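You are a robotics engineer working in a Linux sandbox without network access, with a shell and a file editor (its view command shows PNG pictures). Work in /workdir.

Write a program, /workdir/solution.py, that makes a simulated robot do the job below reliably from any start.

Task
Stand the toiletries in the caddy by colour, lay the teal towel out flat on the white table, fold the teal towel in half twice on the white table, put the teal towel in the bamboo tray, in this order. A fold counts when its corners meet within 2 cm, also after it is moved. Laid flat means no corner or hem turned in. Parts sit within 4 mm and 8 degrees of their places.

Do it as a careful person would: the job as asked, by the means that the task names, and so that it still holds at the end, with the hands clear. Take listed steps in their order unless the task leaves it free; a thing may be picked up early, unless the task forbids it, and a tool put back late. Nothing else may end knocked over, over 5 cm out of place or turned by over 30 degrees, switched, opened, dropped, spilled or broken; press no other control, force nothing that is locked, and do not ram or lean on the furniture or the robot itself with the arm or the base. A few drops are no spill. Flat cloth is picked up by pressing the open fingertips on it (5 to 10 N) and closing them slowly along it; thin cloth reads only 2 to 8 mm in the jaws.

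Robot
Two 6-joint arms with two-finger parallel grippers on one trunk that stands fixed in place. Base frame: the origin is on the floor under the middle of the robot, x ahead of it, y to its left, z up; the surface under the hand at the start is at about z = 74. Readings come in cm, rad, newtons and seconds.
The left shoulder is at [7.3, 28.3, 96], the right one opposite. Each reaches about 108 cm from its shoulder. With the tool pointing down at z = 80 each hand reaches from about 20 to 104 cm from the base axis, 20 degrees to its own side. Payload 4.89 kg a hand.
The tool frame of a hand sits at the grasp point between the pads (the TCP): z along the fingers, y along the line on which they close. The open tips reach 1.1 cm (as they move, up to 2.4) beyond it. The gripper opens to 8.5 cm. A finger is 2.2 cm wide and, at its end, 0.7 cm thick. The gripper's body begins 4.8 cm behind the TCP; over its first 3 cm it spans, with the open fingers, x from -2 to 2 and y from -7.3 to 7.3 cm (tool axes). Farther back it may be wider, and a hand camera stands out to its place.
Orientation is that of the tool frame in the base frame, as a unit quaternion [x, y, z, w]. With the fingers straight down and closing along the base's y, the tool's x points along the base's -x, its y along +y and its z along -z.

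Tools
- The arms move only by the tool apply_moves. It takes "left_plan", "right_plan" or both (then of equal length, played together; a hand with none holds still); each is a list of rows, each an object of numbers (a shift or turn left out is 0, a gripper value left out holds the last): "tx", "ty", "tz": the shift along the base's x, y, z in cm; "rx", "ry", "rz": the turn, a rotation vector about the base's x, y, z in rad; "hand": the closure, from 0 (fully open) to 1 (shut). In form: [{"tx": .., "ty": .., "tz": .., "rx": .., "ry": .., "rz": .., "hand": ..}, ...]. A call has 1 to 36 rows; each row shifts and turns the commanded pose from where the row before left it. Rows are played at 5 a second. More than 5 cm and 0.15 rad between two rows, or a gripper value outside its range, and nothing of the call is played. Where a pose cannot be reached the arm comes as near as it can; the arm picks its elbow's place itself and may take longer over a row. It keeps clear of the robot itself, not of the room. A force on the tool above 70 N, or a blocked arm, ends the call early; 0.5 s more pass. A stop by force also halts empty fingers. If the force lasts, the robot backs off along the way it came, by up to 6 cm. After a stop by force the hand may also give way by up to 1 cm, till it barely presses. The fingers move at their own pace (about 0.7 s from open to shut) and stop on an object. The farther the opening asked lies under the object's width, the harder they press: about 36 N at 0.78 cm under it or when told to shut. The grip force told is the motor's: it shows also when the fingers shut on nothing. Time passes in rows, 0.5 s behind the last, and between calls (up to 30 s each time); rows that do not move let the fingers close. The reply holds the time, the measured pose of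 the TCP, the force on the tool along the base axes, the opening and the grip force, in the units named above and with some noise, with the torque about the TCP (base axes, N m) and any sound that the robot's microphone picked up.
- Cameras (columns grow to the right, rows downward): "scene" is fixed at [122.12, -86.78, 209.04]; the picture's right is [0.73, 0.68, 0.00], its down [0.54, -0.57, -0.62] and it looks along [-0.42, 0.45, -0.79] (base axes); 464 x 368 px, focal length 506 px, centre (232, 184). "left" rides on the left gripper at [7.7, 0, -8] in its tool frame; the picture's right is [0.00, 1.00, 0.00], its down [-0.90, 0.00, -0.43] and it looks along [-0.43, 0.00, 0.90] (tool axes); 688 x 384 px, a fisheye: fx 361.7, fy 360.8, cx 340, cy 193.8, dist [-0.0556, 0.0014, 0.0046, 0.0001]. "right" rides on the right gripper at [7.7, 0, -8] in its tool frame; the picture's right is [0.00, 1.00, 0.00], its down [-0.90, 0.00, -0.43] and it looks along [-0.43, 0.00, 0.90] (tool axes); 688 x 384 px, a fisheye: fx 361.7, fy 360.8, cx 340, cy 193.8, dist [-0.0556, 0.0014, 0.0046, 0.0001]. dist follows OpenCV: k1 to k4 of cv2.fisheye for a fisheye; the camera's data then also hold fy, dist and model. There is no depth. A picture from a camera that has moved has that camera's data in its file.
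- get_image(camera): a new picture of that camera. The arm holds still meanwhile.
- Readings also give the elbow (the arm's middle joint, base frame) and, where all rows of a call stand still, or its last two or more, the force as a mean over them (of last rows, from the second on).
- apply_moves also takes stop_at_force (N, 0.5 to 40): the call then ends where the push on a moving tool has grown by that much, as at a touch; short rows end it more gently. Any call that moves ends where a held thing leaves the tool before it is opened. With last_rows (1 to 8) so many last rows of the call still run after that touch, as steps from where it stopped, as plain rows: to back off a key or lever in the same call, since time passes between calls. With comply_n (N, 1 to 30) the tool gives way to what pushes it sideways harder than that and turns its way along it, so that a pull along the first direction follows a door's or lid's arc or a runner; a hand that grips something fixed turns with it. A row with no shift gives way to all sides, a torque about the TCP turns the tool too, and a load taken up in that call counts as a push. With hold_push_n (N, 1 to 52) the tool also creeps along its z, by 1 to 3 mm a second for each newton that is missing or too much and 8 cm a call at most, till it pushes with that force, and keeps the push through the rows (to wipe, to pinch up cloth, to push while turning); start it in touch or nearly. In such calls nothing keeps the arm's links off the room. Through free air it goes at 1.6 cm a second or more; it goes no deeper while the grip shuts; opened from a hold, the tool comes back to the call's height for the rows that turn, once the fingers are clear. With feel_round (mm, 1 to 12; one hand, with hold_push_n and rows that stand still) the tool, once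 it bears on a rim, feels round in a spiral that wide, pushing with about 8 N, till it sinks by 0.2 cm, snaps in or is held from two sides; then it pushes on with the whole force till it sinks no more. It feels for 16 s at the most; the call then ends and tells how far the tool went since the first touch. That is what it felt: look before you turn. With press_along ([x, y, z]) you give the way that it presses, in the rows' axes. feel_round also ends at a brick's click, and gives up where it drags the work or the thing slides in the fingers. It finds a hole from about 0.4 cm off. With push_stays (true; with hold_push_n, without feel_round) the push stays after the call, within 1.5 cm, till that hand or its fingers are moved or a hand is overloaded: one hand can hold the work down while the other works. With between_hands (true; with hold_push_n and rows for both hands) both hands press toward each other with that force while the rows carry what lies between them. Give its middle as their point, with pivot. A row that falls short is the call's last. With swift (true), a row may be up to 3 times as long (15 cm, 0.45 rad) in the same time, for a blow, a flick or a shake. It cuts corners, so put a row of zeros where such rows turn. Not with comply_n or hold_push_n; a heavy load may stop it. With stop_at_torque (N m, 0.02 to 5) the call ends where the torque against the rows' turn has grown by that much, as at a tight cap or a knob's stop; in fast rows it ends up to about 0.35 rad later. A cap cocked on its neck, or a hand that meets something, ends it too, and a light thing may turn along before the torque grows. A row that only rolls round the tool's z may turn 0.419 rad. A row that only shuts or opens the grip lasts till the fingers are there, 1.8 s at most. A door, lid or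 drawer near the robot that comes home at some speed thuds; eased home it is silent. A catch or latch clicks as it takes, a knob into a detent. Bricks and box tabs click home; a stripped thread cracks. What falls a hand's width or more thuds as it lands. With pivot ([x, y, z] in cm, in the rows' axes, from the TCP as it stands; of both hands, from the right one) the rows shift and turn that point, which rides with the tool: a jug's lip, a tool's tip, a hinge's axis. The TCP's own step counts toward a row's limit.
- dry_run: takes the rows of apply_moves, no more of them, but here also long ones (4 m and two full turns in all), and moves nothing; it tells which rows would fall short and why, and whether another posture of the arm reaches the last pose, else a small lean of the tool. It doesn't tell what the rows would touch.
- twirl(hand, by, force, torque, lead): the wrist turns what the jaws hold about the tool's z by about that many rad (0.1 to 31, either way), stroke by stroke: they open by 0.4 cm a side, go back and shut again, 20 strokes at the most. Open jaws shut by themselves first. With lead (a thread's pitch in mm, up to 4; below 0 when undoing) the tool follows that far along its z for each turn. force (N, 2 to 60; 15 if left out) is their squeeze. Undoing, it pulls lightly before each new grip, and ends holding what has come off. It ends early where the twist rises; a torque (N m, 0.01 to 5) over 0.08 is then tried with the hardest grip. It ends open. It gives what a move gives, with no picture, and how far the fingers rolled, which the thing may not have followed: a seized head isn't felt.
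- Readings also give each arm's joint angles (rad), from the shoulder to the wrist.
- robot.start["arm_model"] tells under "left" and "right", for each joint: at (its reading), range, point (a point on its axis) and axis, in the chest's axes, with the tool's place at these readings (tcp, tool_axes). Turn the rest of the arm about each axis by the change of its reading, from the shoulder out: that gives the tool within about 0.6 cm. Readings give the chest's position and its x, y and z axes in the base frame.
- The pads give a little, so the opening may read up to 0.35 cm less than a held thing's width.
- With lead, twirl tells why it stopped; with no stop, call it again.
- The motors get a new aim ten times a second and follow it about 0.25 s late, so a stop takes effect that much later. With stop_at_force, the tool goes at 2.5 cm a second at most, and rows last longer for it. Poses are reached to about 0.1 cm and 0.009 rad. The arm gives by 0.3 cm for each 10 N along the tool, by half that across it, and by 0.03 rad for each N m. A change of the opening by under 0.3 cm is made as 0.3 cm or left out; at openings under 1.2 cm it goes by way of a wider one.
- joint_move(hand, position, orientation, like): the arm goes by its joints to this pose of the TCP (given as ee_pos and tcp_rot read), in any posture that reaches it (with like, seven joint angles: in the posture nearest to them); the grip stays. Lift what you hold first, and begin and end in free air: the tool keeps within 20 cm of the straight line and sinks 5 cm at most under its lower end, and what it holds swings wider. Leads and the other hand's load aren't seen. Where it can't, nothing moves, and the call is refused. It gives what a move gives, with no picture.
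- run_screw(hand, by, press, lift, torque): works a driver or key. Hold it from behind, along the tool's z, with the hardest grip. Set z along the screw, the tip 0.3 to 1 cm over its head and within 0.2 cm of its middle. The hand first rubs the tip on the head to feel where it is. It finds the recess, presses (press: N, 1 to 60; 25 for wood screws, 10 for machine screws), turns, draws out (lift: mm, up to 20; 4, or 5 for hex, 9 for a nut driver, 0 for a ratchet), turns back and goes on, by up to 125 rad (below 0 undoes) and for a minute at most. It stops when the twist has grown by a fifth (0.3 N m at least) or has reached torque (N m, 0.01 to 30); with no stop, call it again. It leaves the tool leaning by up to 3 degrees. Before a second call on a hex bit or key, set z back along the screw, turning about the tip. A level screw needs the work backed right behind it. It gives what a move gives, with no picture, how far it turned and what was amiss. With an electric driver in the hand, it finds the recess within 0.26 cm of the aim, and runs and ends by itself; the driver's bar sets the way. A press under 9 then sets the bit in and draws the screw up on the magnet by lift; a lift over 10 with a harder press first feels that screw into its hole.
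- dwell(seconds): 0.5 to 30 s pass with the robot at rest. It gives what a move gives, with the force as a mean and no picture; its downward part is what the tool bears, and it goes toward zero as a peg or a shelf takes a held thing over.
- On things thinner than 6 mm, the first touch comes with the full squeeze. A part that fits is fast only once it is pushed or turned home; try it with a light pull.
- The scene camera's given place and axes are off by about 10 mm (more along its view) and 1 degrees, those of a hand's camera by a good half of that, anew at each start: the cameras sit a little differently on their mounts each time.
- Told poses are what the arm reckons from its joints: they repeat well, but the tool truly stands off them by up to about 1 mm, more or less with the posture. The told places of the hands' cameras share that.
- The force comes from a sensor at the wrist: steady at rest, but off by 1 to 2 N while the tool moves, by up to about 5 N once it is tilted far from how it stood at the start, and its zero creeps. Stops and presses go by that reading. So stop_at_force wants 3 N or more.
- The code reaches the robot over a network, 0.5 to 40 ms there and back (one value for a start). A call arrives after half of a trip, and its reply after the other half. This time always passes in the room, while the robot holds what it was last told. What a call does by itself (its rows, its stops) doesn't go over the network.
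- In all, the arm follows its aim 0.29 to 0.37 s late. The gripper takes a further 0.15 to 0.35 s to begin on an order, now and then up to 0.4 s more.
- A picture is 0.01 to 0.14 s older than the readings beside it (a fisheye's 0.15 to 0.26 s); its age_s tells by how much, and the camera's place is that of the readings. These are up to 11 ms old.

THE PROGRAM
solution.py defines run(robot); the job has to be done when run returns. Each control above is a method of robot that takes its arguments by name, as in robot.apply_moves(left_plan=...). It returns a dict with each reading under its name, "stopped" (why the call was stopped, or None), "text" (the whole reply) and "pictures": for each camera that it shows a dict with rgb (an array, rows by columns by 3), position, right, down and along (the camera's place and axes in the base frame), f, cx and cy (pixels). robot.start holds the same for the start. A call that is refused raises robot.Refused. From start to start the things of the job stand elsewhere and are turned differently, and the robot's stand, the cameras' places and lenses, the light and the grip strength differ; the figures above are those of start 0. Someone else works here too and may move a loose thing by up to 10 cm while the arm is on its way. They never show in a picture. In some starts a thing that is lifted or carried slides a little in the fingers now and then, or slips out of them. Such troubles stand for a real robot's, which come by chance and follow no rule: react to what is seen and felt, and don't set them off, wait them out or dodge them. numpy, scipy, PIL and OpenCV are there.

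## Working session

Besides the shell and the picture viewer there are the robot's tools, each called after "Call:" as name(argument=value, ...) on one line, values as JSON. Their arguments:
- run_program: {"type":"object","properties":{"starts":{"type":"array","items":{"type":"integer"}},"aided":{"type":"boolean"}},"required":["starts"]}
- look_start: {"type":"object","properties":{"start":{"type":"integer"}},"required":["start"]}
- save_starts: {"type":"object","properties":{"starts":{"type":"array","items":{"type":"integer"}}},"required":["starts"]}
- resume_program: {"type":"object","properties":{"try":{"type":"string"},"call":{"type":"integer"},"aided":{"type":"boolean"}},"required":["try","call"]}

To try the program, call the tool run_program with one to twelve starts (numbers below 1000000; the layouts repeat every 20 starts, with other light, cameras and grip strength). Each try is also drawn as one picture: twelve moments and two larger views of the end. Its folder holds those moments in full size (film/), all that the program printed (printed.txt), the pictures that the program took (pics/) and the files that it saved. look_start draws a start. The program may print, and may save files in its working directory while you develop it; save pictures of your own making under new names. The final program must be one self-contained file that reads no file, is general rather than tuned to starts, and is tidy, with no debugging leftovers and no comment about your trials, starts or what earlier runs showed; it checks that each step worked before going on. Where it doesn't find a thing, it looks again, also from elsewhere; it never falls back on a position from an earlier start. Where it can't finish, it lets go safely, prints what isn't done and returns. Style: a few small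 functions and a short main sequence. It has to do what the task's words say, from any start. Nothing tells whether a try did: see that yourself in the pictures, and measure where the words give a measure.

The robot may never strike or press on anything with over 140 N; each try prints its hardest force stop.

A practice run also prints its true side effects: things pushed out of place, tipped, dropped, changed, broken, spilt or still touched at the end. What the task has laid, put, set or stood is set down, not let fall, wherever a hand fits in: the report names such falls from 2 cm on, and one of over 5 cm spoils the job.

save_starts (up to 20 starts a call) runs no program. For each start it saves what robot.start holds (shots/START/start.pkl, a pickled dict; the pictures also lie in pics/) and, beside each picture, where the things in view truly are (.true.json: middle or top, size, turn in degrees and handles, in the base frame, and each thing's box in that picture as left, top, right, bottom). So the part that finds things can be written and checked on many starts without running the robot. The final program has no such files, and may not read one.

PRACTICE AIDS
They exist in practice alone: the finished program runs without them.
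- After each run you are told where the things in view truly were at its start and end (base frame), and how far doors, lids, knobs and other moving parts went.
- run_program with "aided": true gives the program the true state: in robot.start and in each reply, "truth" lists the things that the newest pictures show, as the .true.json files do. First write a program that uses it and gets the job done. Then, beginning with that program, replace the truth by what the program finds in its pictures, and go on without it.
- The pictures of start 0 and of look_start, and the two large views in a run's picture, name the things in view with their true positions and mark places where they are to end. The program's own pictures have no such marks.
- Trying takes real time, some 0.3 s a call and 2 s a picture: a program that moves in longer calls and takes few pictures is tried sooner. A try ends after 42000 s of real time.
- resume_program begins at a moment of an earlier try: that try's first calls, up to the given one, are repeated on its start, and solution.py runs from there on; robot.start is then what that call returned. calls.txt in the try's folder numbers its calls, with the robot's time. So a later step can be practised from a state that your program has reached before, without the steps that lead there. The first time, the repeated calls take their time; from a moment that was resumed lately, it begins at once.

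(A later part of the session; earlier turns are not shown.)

```bash
cd /workdir; ls; ls src dev; wc -l src/*.py; cat dev/build.sh; cat src/a_core.py
```

```text
dev
pics
runs
shots
solution.py
src
start0
dev:
base0.py
build.sh
caddies.py
cal.pkl
cam.py
core_tmp.py
data.py
dbg.py
kin.py
lib.py
m.png
m1.png
main_items.py
main_x1.py
main_x2.py
main_x3.py
mkres.py
mont.py
res.py
sc0.png
sc1.png
sc2.png
sc3.png
t_c.py
t_c2.py
t_cal.py
t_collect.py
t_f.py
t_i.py
t_l.py
t_o.py
t_p.py
t_s.py
t_w.py
tops.py
x0.py

src:
a_core.py
b_move.py
c_view.py
d_find.py
e_items.py
f_towel.py
g_cloth.py
  192 src/a_core.py
  148 src/b_move.py
  199 src/c_view.py
  177 src/d_find.py
  296 src/e_items.py
  106 src/f_towel.py
  197 src/g_cloth.py
 1315 total
#!/bin/sh
# usage: build.sh [extra files]  -> solution.py ; also dev/lib.py (sources only)
cd /workdir; cat src/*.py > dev/lib.py; cat src/*.py "$@" > solution.py
"""Stand the toiletries in the caddy, spread the towel, fold it twice and put it in the tray.

Lengths are in cm and angles in rad, in the base frame. A hand's pose is (x, y, z, yaw, pitch):
the point between the shut fingertips, the turn about the vertical, and the lean about the line
on which the fingers close. The hand's camera is on the side opposite to the yaw's direction,
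and a positive pitch swings the fingertips toward that side.
"""
import contextlib
import itertools

import cv2
import numpy as np
from scipy import ndimage, optimize
from scipy.spatial.transform import Rotation

LEFT, RIGHT = "left", "right"
BOTH = (LEFT, RIGHT)
SIDE = {LEFT: 1, RIGHT: -1}
TIP = 2.4            # the shut fingertips, beyond the TCP
OPEN = 8.5
LOOK_DOWN = 0.44     # the pitch at which a hand's camera looks straight down
TABLE_Z = 74.0
CRUISE_Z = 91.0      # fingertips at this height pass over all that stands on the table
WALL_GAP = 6.5       # how far the arms may reach past the table's left edge, toward the wall
UP = np.array([0.0, 0.0, 1.0])


class Trouble(Exception):
    """A step that could not be done."""


# ---------------------------------------------------------------- geometry

def unit(angle):
    return np.stack([np.cos(angle), np.sin(angle)], -1)


def heading(v):
    v = np.asarray(v)
    return np.arctan2(v[..., 1], v[..., 0])


def wrap(angle, period=2 * np.pi):
    return (angle + period / 2) % period - period / 2


def norm(v):
    return np.linalg.norm(v, axis=-1)


def lifted(xy, z):
    """Points of the plane, put at height z."""
    xy = np.asarray(xy, float)
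    return np.concatenate([xy, np.broadcast_to(np.asarray(z, float)[..., None], xy.shape[:-1] + (1,))], -1)


def turned(xy, angle):
    c, s = np.cos(angle), np.sin(angle)
    return np.asarray(xy, float) @ np.array([[c, s], [-s, c]])


def grid(low, high, cell):
    lines = (np.arange(*line) for line in zip(low, high, np.broadcast_to(cell, 2)))
    return np.stack(np.meshgrid(*lines, indexing="ij"), -1)


def tool_axes(pose):
    """The tool's x, y and z axes as the columns of a matrix, for one pose or many."""
    pose = np.asarray(pose, float)
    c, s, cp, sp = np.cos(pose[..., 3]), np.sin(pose[..., 3]), np.cos(pose[..., 4]), np.sin(pose[..., 4])
    return np.stack([np.stack([-c * cp, -s * cp, sp], -1), np.stack([-s, c, 0 * c], -1),
                     np.stack([-c * sp, -s * sp, -cp], -1)], -1)


def raised(pose, by):
    return np.asarray(pose, float) + [0, 0, by, 0, 0]


def at_height(pose, z):
    pose = np.array(pose, float)
    pose[..., 2] = z
    return pose


def sampled(ways, step, turn=0.13):
    """Cut the hands' lines of poses into equally many steps, none longer than step and turn."""
    ways = np.array(ways, float)
    parts = [ways[:, :1]]
    for a, b in zip(ways.swapaxes(0, 1), ways.swapaxes(0, 1)[1:]):
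        count = max(norm((b - a)[:, :3]).max() / step, norm((b - a)[:, 3:]).max() / turn)
        parts.append(np.linspace(a, b, int(np.ceil(count)) + 1, axis=1)[:, 1:])
    return np.concatenate(parts, 1)


# ---------------------------------------------------------------- the robot's shape

def hand_balls(width):
    """Balls (x, y, z, radius; tool axes, from the shut fingertips) that fill the hand."""
    half, back = width / 2, 1.3 * (width / OPEN) ** 2.5
    finger = [(x, half + 0.35, -back - z, 0.45) for x in (-0.7, 0.7) for z in (0.45, 1.6, 2.8)]
    finger += [(0, half + 0.9, -back - 4.2, 1.3), (0, half + 2.0, -back - 5.4, 1.4),
               (0, 0.3 * width + 3.2, -7.8, 1.9), (0, 0.2 * width + 3.6, -10.0, 1.9)]
    body = [(0, 0, -9.2, 2.0), (0, 0, -12.5, 3.9), (0, 0, -16.5, 4.0), (-4.5, 0, -12.3, 2.5), (8.2, 0, -11.6, 2.2)]
    return np.array(finger + [(x, -y, z, r) for x, y, z, r in finger] + body)


def arm_shape(hand, poses, width):
    """For each pose: the balls of hand and forearm, those of upper arm and base, and the reach to spare."""
    poses = np.atleast_2d(np.asarray(poses, float))
    axes, side, upper, fore = tool_axes(poses), SIDE[hand], 42.5, 39.2
    base, z = np.array([6.0, 42.0 * side, 96.0]), axes[:, :, 2]
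    wrist = poses[:, :3] - 26.6 * z
    swing = heading(wrist - base) + side * np.arcsin(np.minimum(13.4 / norm((wrist - base)[:, :2]), 1))
    ahead, across = lifted(unit(swing), 0), lifted(unit(swing + np.pi / 2), 0)
    link = np.cross(z, across)
    link /= norm(link)[:, None] + 1e-9
    knuckle = wrist - 10 * link
    out, rise = ((knuckle - base) * ahead).sum(1), knuckle[:, 2] - base[2]
    span = np.hypot(out, rise)
    slope = np.arctan2(rise, out) + np.arccos(np.clip((upper ** 2 + span ** 2 - fore ** 2) / (2 * upper * span), -1, 1))
    elbow = base + upper * (np.cos(slope)[:, None] * ahead + np.sin(slope)[:, None] * UP)
    roll = np.arctan2((np.cross(-link, axes[:, :, 0]) * -z).sum(1), (-link * axes[:, :, 0]).sum(1))
    roll = poses[:, 3] - swing + wrap(roll - poses[:, 3] + swing)
    spare = np.min([upper + fore - 1.5 - span, span - 14, out - 6, 20 * (2.9 - np.abs(roll)),
                    20 * (0.9 - np.abs((z * across).sum(1)))], 0)
    inward = -side * across
    end = knuckle - 12.7 * inward
    own = hand_balls(width)
    moving = [(wrist + 6 * z, 4.0), (wrist, 4.4), (wrist - 2 * z, 4.4), (wrist - 5 * link, 4.0), (knuckle, 4.4),
              (knuckle - 2 * link, 4.4), (end + 6 * inward, 4.0), (end - 1.2 * inward, 4.6)]
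    moving += [(end + share * (elbow + 0.7 * inward - end), 4.6) for share in (0.18, 0.36, 0.54, 0.72)]
    fixed = [(base + 13.8 * inward + share * (elbow - base), radius)
             for share, radius in ((0, 7.3), (0.2, 5.6), (0.4, 5.4), (0.6, 5.4), (0.8, 5.6), (1, 7.3))]
    fixed += [(elbow + 0.7 * inward, 6.2), (base + 0 * elbow, 7.3), (base - 10 * UP + 0 * elbow, 7.6)]
    moving, fixed = (np.stack([lifted(p, r) for p, r in balls], 1) for balls in (moving, fixed))
    placed = lifted(poses[:, None, :3] + np.einsum("nij,kj->nki", axes, own[:, :3]), own[:, 3])
    return np.concatenate([placed, moving], 1), fixed, spare


def ball_gap(a, b):
    """The least gap between two sets of balls, for each pose."""
    gaps = norm(a[:, :, None, :3] - b[:, None, :, :3]) - a[:, :, None, 3] - b[:, None, :, 3]
    return gaps.min((1, 2))


def arms_gap(left, right, width=OPEN):
    """The gap between the two arms, for each pair of poses."""
    a, b = (np.concatenate(arm_shape(hand, poses, width)[:2], 1) for hand, poses in zip(BOTH, (left, right)))
    coarse = a[0, :, 3] > 1
    return ball_gap(a[:, coarse], b[:, coarse])


class Room:
    """The table with the wall and fence beside it, and what stands on it as posts: x, y, radius, top."""

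    def __init__(self):
        self.low, self.high = np.array([20.0, -70.0]), np.array([90.0, 49.0])
        self.posts, self.items = {}, {}
        self.caddy = self.tray = None

    def post_gap(self, balls, but=()):
        gaps = np.full(balls.shape[:2], 10.0)
        for posts in (p for name, p in self.posts.items() if name not in but and len(p)):
            reach = np.ptp(posts[:, :2], axis=0) / 2 + posts[:, 2].max() + 10
            near = (np.abs(balls[..., :2] - posts[:, :2].mean(0)) < reach).all(-1)
            near &= balls[..., 2] - balls[..., 3] < posts[:, 3].max() + 5
            aside = norm(balls[near][:, None, :2] - posts[:, :2]) - posts[:, 2]
            above = balls[near][:, None, 2] - posts[:, 3]
            gap = np.hypot(np.maximum(aside, 0), np.maximum(above, 0)) + np.minimum(np.maximum(aside, above), 0)
            gaps[near] = np.minimum(gaps[near], gap.min(1) - balls[near][:, 3])
        return gaps.min(1)

    def free_gap(self, xy):
        """How far these points of the table are from its edges and from all that stands on it."""
        cells = grid(self.low - 1, self.high + 1.1, 1.0)
        posts = np.vstack(list(self.posts.values()))
        gaps = np.minimum((norm(cells[..., None, :] - posts[:, :2]) - posts[:, 2]).min(-1),
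                          np.minimum(cells - self.low, self.high - cells).min(-1))
        return ndimage.map_coordinates(gaps, np.moveaxis(xy - cells[0, 0], -1, 0), order=1, mode="nearest")

    def clearance(self, hand, poses, width=OPEN, but=()):
        """For each pose, how far the arm stays from touching anything or running out of reach."""
        moving, fixed, spare = arm_shape(hand, poses, width)
        every = np.concatenate([moving, fixed], 1)
        x, y, z, r = np.moveaxis(every, -1, 0)
        beam = np.hypot(np.maximum(x - 17, 0), np.maximum(z - 80, 0)) - r
        mast = np.hypot(x - 3, y) - 4 - r
        coarse = moving[:, moving[0, :, 3] > 1]
        gaps = [spare, self.post_gap(moving[:, :-4], but), ball_gap(coarse[:, :-6], fixed) + 1,
                (self.high[1] + WALL_GAP - y - r).min(1), (self.high[0] - 1 - x - r).min(1),
                beam[:, :-2].min(1), mast.min(1), (coarse[..., 2] - coarse[..., 3]).min(1) - TABLE_Z]
        return np.min(gaps, 0)
```

```bash
cd /workdir; cat src/b_move.py src/c_view.py
```

```text
# ---------------------------------------------------------------- moving the arms

def closure(width):
    return float(np.clip(1 - width / OPEN, 0, 1))


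class Arms:
    """Moves the hands between poses, clear of the room, and takes their pictures."""

    def __init__(self, robot, room):
        self.robot, self.room = robot, room
        self.pose, self.aim, self.mount = {}, {}, {hand: np.zeros(6) for hand in BOTH}
        for hand in BOTH:
            self.pose[hand] = np.zeros(5)
        self.note(robot.start, BOTH)

    def note(self, reply, hands):
        """Take the hands' poses from a reply; their aim lies deeper by what the arm gives."""
        self.reply = reply
        for hand in hands:
            tcp, axes = np.array(reply[hand + "_ee_pos"]), Rotation.from_quat(reply[hand + "_tcp_rot"]).as_matrix()
            yaw = self.pose[hand][3] + wrap(heading(axes[:, 1]) - np.pi / 2 - self.pose[hand][3])
            self.pose[hand] = np.r_[tcp + TIP * axes[:, 2], yaw, np.arctan2(axes[2, 0], -axes[2, 2])]
            if hand in self.aim and np.abs(self.aim[hand][1] - axes).max() < 0.02:
                axes = self.aim[hand][1]
            push = self.force(hand)[2]
            self.aim[hand] = tcp - 0.03 * push * (push > 3) * UP, axes

    def force(self, hand):
        return np.array(self.reply[hand + "_force"])

    def width(self, hand):
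        return self.reply[hand + "_gripper_width"]

    def rows(self, hand, path):
        rows, (tcp, axes) = [], self.aim[hand]
        for pose in path:
            new_axes = tool_axes(pose)
            new_tcp = pose[:3] - TIP * new_axes[:, 2]
            change = np.r_[new_tcp - tcp, Rotation.from_matrix(new_axes @ axes.T).as_rotvec()]
            rows.append(dict(zip(("tx", "ty", "tz", "rx", "ry", "rz"), change.tolist())))
            tcp, axes = new_tcp, new_axes
        return rows, (tcp, axes)

    def move(self, ways, step=4.2, width=None, persist=True, **options):
        """Take each hand along its line of poses, both in step. Returns why that ended early, if it did.

        With persist, the hands go on even if what they hold slips out.
        """
        hands = list(ways)
        paths = sampled([np.vstack([self.pose[hand], ways[hand]]) for hand in hands], step)[:, 1:]
        while paths.size:
            plans, count = {}, min(paths.shape[1], 36)
            for hand, path in zip(hands, paths[:, :count]):
                plans[hand + "_plan"], self.aim[hand] = self.rows(hand, path)
                self.pose[hand] = path[-1]
                if width is not None:
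                    plans[hand + "_plan"][0]["hand"] = closure(width)
            self.note(self.robot.apply_moves(**plans, **options), hands)
            now, stopped = np.array([self.pose[hand] for hand in hands])[:, None], self.reply["stopped"]
            apart = norm((paths[:, :count] - now) * [1, 1, 1, 10, 10]).max(0)
            if stopped and persist and "left the tool" in stopped:
                count = apart.argmin()
            elif stopped or apart[-1] > 2.5:
                return stopped or "the arm fell short"
            paths = paths[:, count:]
            if paths.size:
                paths = sampled(np.concatenate([now, paths], 1), step * 1.01)[:, 1:]
        return None

    def grip(self, hands, widths, **options):
        """Step the fingers through these openings, one to a row."""
        plans = {hand + "_plan": [{"hand": closure(w)} for w in widths] for hand in hands}
        self.note(self.robot.apply_moves(**plans, **options), hands)

    def clearance(self, ways, width=OPEN, others=None):
        """The least gap on the way of one hand or both, to the room and to each other."""
        paths = dict(zip(ways, sampled(list(ways.values()), 4.0, 0.25)))
        gaps = [self.room.clearance(hand, path, width).min() for hand, path in paths.items()]
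        both = {**(others or self.pose), **paths}
        return min(*gaps, arms_gap(both[LEFT], both[RIGHT], width).min() - 0.5)

    def route(self, poses, goals, floor, width):
        """Clear ways for hands from poses to goals, up to floor, over and down; or None."""
        if arms_gap(*({**poses, **goals}[hand] for hand in BOTH), width)[0] < 0.5:
            return None
        ends = {hand: [at_height(p, max(p[2], floor)) for p in (poses[hand], goals[hand])] for hand in goals}
        want = min(2.0, *(self.clearance({hand: [ends[hand][k]] for hand in goals}, width, poses) - 0.3 for k in (0, 1)))
        best = min(want, 0.3), None
        for hub in (None, (52, 22, 0), (52, 8, 0), (42, 16, 0), (62, 16, 0), (52, 34, 0), (50, 25, 14)):
            ways = {}
            for hand, (first, last) in ends.items():
                via = np.linspace(first, last, 4)[1:3]
                if hub:
                    via[:, :3] = hub[0], hub[1] * SIDE[hand], max(first[2], last[2]) + hub[2]
                ways[hand] = [first, *via, last]
            gap = self.clearance(ways, width, poses)
            if gap >= best[0]:
                best = gap, {hand: [*way, goals[hand]] for hand, way in ways.items()}
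            if gap >= want:
                break
        return best[1]

    def travel(self, goals, floor=CRUISE_Z, width=None, step=4.2):
        """Take hands to their goals by clear ways: together, or else one after the other."""
        shape = max(width or 0, *(self.width(hand) for hand in goals))
        for order in ([list(goals)], [[LEFT], [RIGHT]], [[RIGHT], [LEFT]])[:3 if len(goals) > 1 else 1]:
            poses, legs = dict(self.pose), []
            for hands in order:
                part = {hand: np.asarray(goals[hand], float) for hand in hands}
                legs.append(self.route(poses, part, floor, shape))
                poses.update(part)
            if None not in legs:
                break
        else:
            raise Trouble("there is no clear way for the hands")
        for leg in legs:
            stopped = self.move(leg, step, width)
            if stopped:
                raise Trouble(f"a move was cut short ({stopped})")

    def look(self, camera, wait=0.6):
        """A picture, taken once the arms have come to rest."""
        self.reply = self.robot.dwell(seconds=wait)
        picture = self.robot.get_image(camera=camera)["pictures"][camera]
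        return View(picture, self.mount.get(camera))

    def inspect(self, hand, point, distance, yaw=0.0, pitch=LOOK_DOWN, floor=CRUISE_Z - 4):
        """A picture of this point, from the clear pose that is most like the one asked for."""
        changes = sorted(itertools.product(np.arange(-3, 3.1, 0.25), (0, -0.2, 0.2, -0.4, 0.4, -0.6), (0, 4, 8)),
                         key=lambda change: np.abs(change) @ [1, 3, 0.15])
        poses = np.array([view_pose(point, distance + more, yaw + turn, pitch + lean) for turn, lean, more in changes])
        clear = (self.room.clearance(hand, poses) > 1.5) & (poses[:, 2] > floor)
        clear &= arms_gap(*(poses if h == hand else self.pose[h] for h in BOTH)) > 4
        for pose in poses[clear][:20:4]:
            with contextlib.suppress(Trouble):
                self.travel({hand: pose}, floor)
                break
        return self.look(hand)


def view_pose(point, distance, yaw, pitch=LOOK_DOWN):
    """The pose from which a hand's camera has this point a little above the middle of its picture."""
    axes = tool_axes([0, 0, 0, yaw, pitch])
    camera = point - distance * axes @ [-0.33, 0, 0.944]
    return np.r_[camera - axes @ [7.7, 0, -8 - TIP], yaw, pitch]


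# ---------------------------------------------------------------- pictures

COLOURS = {  # hue in degrees, its spread, and the saturation at a thing's outline
    "teal": (181, 22, 0.25), "orange": (19, 6.5, 0.42), "purple": (276, 24, 0.24), "yellow": (46, 8.5, 0.36),
    "pink": (340, 20, 0.20), "wood": (29.3, 5, 0.40), "bamboo": (36, 8, 0.20), "blue": (222, 12, 0.5),
}


def ramp(value, middle, width):
    return np.clip((value - middle) / width + 0.5, 0, 1)


class View:
    """A picture, with its colours balanced on the white table and its camera's mount corrected."""

    def __init__(self, picture, mount=None):
        self.picture = picture
        rgb = cv2.GaussianBlur(picture["rgb"].astype(np.float32), (0, 0), 0.7)
        some = rgb[::4, ::4].reshape(-1, 3)
        grey = some[(np.ptp(some, axis=1) < 0.25 * some.max(1)) & (some.max(1) > 60)]
        white = np.median(grey[grey.sum(1) >= np.median(grey.sum(1))], 0) if len(grey) > 200 else np.float32(150)
        self.rgb = rgb / white
        self.hue, self.saturation, self.value = cv2.split(cv2.cvtColor(self.rgb, cv2.COLOR_RGB2HSV))
        self.clear = self.past_fingers() if "dist" in picture else np.ones_like(self.value)
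        self.remount(np.zeros(6) if mount is None else mount)

    def past_fingers(self):
        """1 where the picture shows the room, 0 on the hand's own fingers and the lens's dark rim."""
        dark = (self.value < 0.24) & (self.saturation * self.value < 0.07)
        dark[:215, 45:-45] = False
        dark = cv2.morphologyEx(dark.astype(np.uint8), cv2.MORPH_OPEN, np.ones((3, 3)))
        labels = cv2.connectedComponents(dark)[1]
        own = np.isin(labels, labels[[0, -1]]) & (dark > 0)
        grey = (self.saturation < 0.2) & (self.value < 0.62)
        own |= grey & (cv2.morphologyEx(own.astype(np.uint8), cv2.MORPH_CLOSE, np.ones((1, 25))) > 0)
        return 1 - cv2.dilate(own.astype(np.float32), np.ones((5, 5)))

    def remount(self, mount):
        """Shift and turn the camera from its told place by mount, given in its own axes."""
        u, _, v = np.linalg.svd([self.picture[name] for name in ("right", "down", "along")])
        self.position = self.picture["position"] + mount[:3] @ u @ v
        self.axes = Rotation.from_rotvec(mount[3:]).as_matrix() @ u @ v

    def bend(self, angle):
        k, a2 = self.picture["dist"], angle * angle
        return 1 + a2 * (k[0] + a2 * (k[1] + a2 * (k[2] + a2 * k[3])))

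    def project(self, points):
        p, c = self.picture, (np.asarray(points, float) - self.position) @ self.axes.T
        if "dist" in p:
            aside = np.hypot(c[..., 0], c[..., 1]) + 1e-9
            angle = np.minimum(np.arctan2(aside, c[..., 2]), 1.5)
            scale = angle * self.bend(angle) / aside
        else:
            scale = 1 / np.maximum(c[..., 2], 1)
        return c[..., :2] * scale[..., None] * [p["f"], p.get("fy", p["f"])] + [p["cx"], p["cy"]]

    def on_plane(self, pixels, z):
        """Where the rays of these pixels meet the level plane at height z."""
        p = self.picture
        c = (np.asarray(pixels, float) - [p["cx"], p["cy"]]) / [p["f"], p.get("fy", p["f"])]
        if "dist" in p:
            angle = aside = norm(c) + 1e-9
            for _ in range(6):
                angle = aside / self.bend(angle)
            rays = lifted(c * (np.sin(angle) / aside)[..., None], np.cos(angle)) @ self.axes
        else:
            rays = lifted(c, 1) @ self.axes
        return self.position + rays * ((z - self.position[2]) / np.minimum(rays[..., 2], -1e-3))[..., None]

    def colour(self, name):
        """How surely each pixel has this colour, from 0 to 1."""
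        hue, spread, saturation = COLOURS[name]
        return (ramp(-np.abs(wrap(self.hue - hue, 360)), -spread, spread / 2) * ramp(self.value, 0.09, 0.06)
                * ramp(self.saturation, saturation, saturation))

    def tint(self, name):
        """How much of this colour each pixel holds; unlike colour(), it blends evenly across an edge."""
        return self.saturation * self.value * np.cos(np.radians(self.hue - COLOURS[name][0]))

    def sample(self, image, points):
        """The image's values at a two-dimensional array of points of the room; 0 outside the picture."""
        return pick(image, self.project(points))


def pick(image, pixels):
    pixels = pixels.astype(np.float32)
    return cv2.remap(image.astype(np.float32), pixels[..., 0], pixels[..., 1], cv2.INTER_LINEAR)


def evidence(views, name, points):
    """From -1 to 1 for each point: whether the views that see it find this colour there."""
    votes = sum(view.sample((2 * view.colour(name) - 1) * view.clear, points) for view in views)
    return votes / np.maximum(sum(view.sample(view.clear, points) for view in views), 1)


def match_edges(view, name, pixels, outward, reach):
    """Where, within reach of these pixels, this colour ends toward outward; and for which that is clear."""
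    offsets = np.arange(-reach - 2, reach + 2.1, 0.5)
    lines = pixels[:, None] + offsets[:, None] * outward[:, None]
    inside = np.max([pick(view.colour(name), lines - back * outward[:, None]) for back in (3, 6)], 0) > 0.5
    fall = -ndimage.gaussian_filter1d(pick(view.tint(name), lines), 2, axis=1, order=1)
    rows, peak = np.arange(len(pixels)), (fall * inside)[:, 4:-4].argmax(1) + 4
    a, b, c = (fall[rows, peak + k] for k in (-1, 0, 1))
    found = pixels + outward * (offsets[peak] + 0.25 * (a - c) / np.minimum(a - 2 * b + c, -1e-6))[:, None]
    free = pick(view.clear, found[:, None] + np.array([-3.0, 3.0])[:, None] * outward[:, None]).min(1) > 0.99
    return found, (b > 0.005) & (b >= np.maximum(a, c)) & inside[rows, peak] & free


def fit(misses, start, first, spread, scale, rounds=5):
    """Least squares on misses in pixels that discounts those beyond scale and keeps within about spread of first."""
    x = np.array(start, float)
    for _ in range(rounds):
        miss = misses(x)
        slopes = np.stack([misses(x + 0.01 * step) - miss for step in np.diag(spread)], 1) / 0.01
        weighted = slopes.T / (1 + (miss / scale) ** 2) / 4
        x -= spread * np.linalg.solve(weighted @ slopes + np.eye(len(x)), weighted @ miss + (x - first) / spread)
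    return x


def on_table(room, xy, margin=0.0):
    return ((xy[..., :2] > room.low + margin) & (xy[..., :2] < room.high - margin)).all(-1)


def in_box(xy, frame, size):
    """Which points lie in the rectangle of this size whose middle and direction are frame."""
    return (np.abs(turned(xy[..., :2] - frame[:2], -frame[2])) < np.asarray(size)[:2] / 2).all(-1)


def box_posts(frame, size, top, radius):
    """Posts that fill a box on the table."""
    along, across = (np.linspace(radius - s / 2, s / 2 - radius, int(s / radius)) for s in size[:2])
    xy = frame[:2] + turned(list(itertools.product(along, across)), frame[2])
    return lifted(lifted(xy, radius * 1.15), top)


def find_shape(room, views, name, z, pattern, angles, cell=0.4, reach=20):
    """Middle and direction at which a coloured shape, given as pattern(xy) from -1 to 1, fits best."""
    points = grid(room.low - reach, room.high + reach, cell)
    seen = evidence(views, name, lifted(points, z)) * on_table(room, points, -1)
    local, best = grid([-reach] * 2, [reach + cell / 2] * 2, cell), (0, np.zeros(3))
    for angle in angles:
        shape = pattern(turned(local, -angle)).astype(np.float32)
        scores = cv2.matchTemplate(seen.astype(np.float32), shape, cv2.TM_CCORR) / np.abs(shape).sum()
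        index = np.unravel_index(scores.argmax(), scores.shape)
        if scores[index] > best[0]:
            best = scores[index], np.r_[room.low + cell * np.array(index), angle]
    return best


# ---------------------------------------------------------------- the table and the tray

TABLE_SIZE = np.array([68.0, 118.0])
TRAY_SIZE, TRAY_FLOOR, TRAY_RIM = (29.0, 22.0), TABLE_Z + 0.5, TABLE_Z + 2.4


def find_table(room, views, cell=0.5):
    """Set the table's place from the four straight edges where white ends."""
    low, (depth, length) = np.array([10.0, -90.0]), (TABLE_SIZE / cell).astype(int)
    points = lifted(grid(low, [125, 90], cell), TABLE_Z)
    steps = counts = 0
    for view in views:
        seen = cv2.erode(view.sample(view.clear, points), np.ones((7, 7))) > 0.99
        white = ndimage.gaussian_filter(view.sample(view.rgb.min(2), points), 1)
        steps, counts = steps + np.clip(np.gradient(white), -0.03, 0.03) * seen, counts + seen
    ahead, aside = (ndimage.gaussian_filter(step / np.maximum(counts, 1), 1.5) for step in steps)
    ahead, aside = (ahead[:-depth] - ahead[depth:]).cumsum(1), (aside[:, :-length] - aside[:, length:]).cumsum(0)
    scores = ahead[:, length:] - ahead[:, :-length] + aside[depth:] - aside[:-depth]
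    room.low = low + cell * np.array(np.unravel_index(scores.argmax(), scores.shape))
    room.high = room.low + TABLE_SIZE


def find_tray(room, views):
    """The tray's middle and direction, or None."""
    def pattern(xy):
        inside, near = (in_box(xy, np.zeros(3), np.add(TRAY_SIZE, by)) for by in (0, 5))
        return 2.0 * inside - near - 0.8 * in_box(xy, np.zeros(3), np.subtract(TRAY_SIZE, 6))

    score, frame = find_shape(room, views, "bamboo", TRAY_RIM, pattern, np.radians(np.arange(-90, 90, 3)), reach=22)
    if score < 0.4:
        return None
    room.posts["tray"] = tray_posts(frame)
    return frame


def tray_posts(frame):
    """Thin posts along the tray's rim, and low ones that mark its floor as taken."""
    ends = np.array([[1, 1], [-1, 1], [-1, -1], [1, -1]]) * np.subtract(TRAY_SIZE, 0.8) / 2
    rim = frame[:2] + turned(np.linspace(ends, np.roll(ends, 1, 0), 18, endpoint=False).reshape(-1, 2), frame[2])
    return np.vstack([lifted(lifted(rim, 0.7), TRAY_RIM), box_posts(frame, TRAY_SIZE, TABLE_Z - 2, 3.0)])


def find_vase(room, views):
    points = grid(room.low, room.high, 0.5)
    blue = ndimage.gaussian_filter(evidence(views, "blue", lifted(points, TABLE_Z + 6)) + 1, 6) / 2
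    if blue.max() > 0.4:
        room.posts["vase"] = np.array([[*points[np.unravel_index(blue.argmax(), blue.shape)], 7.0, TABLE_Z + 15.5]])
```

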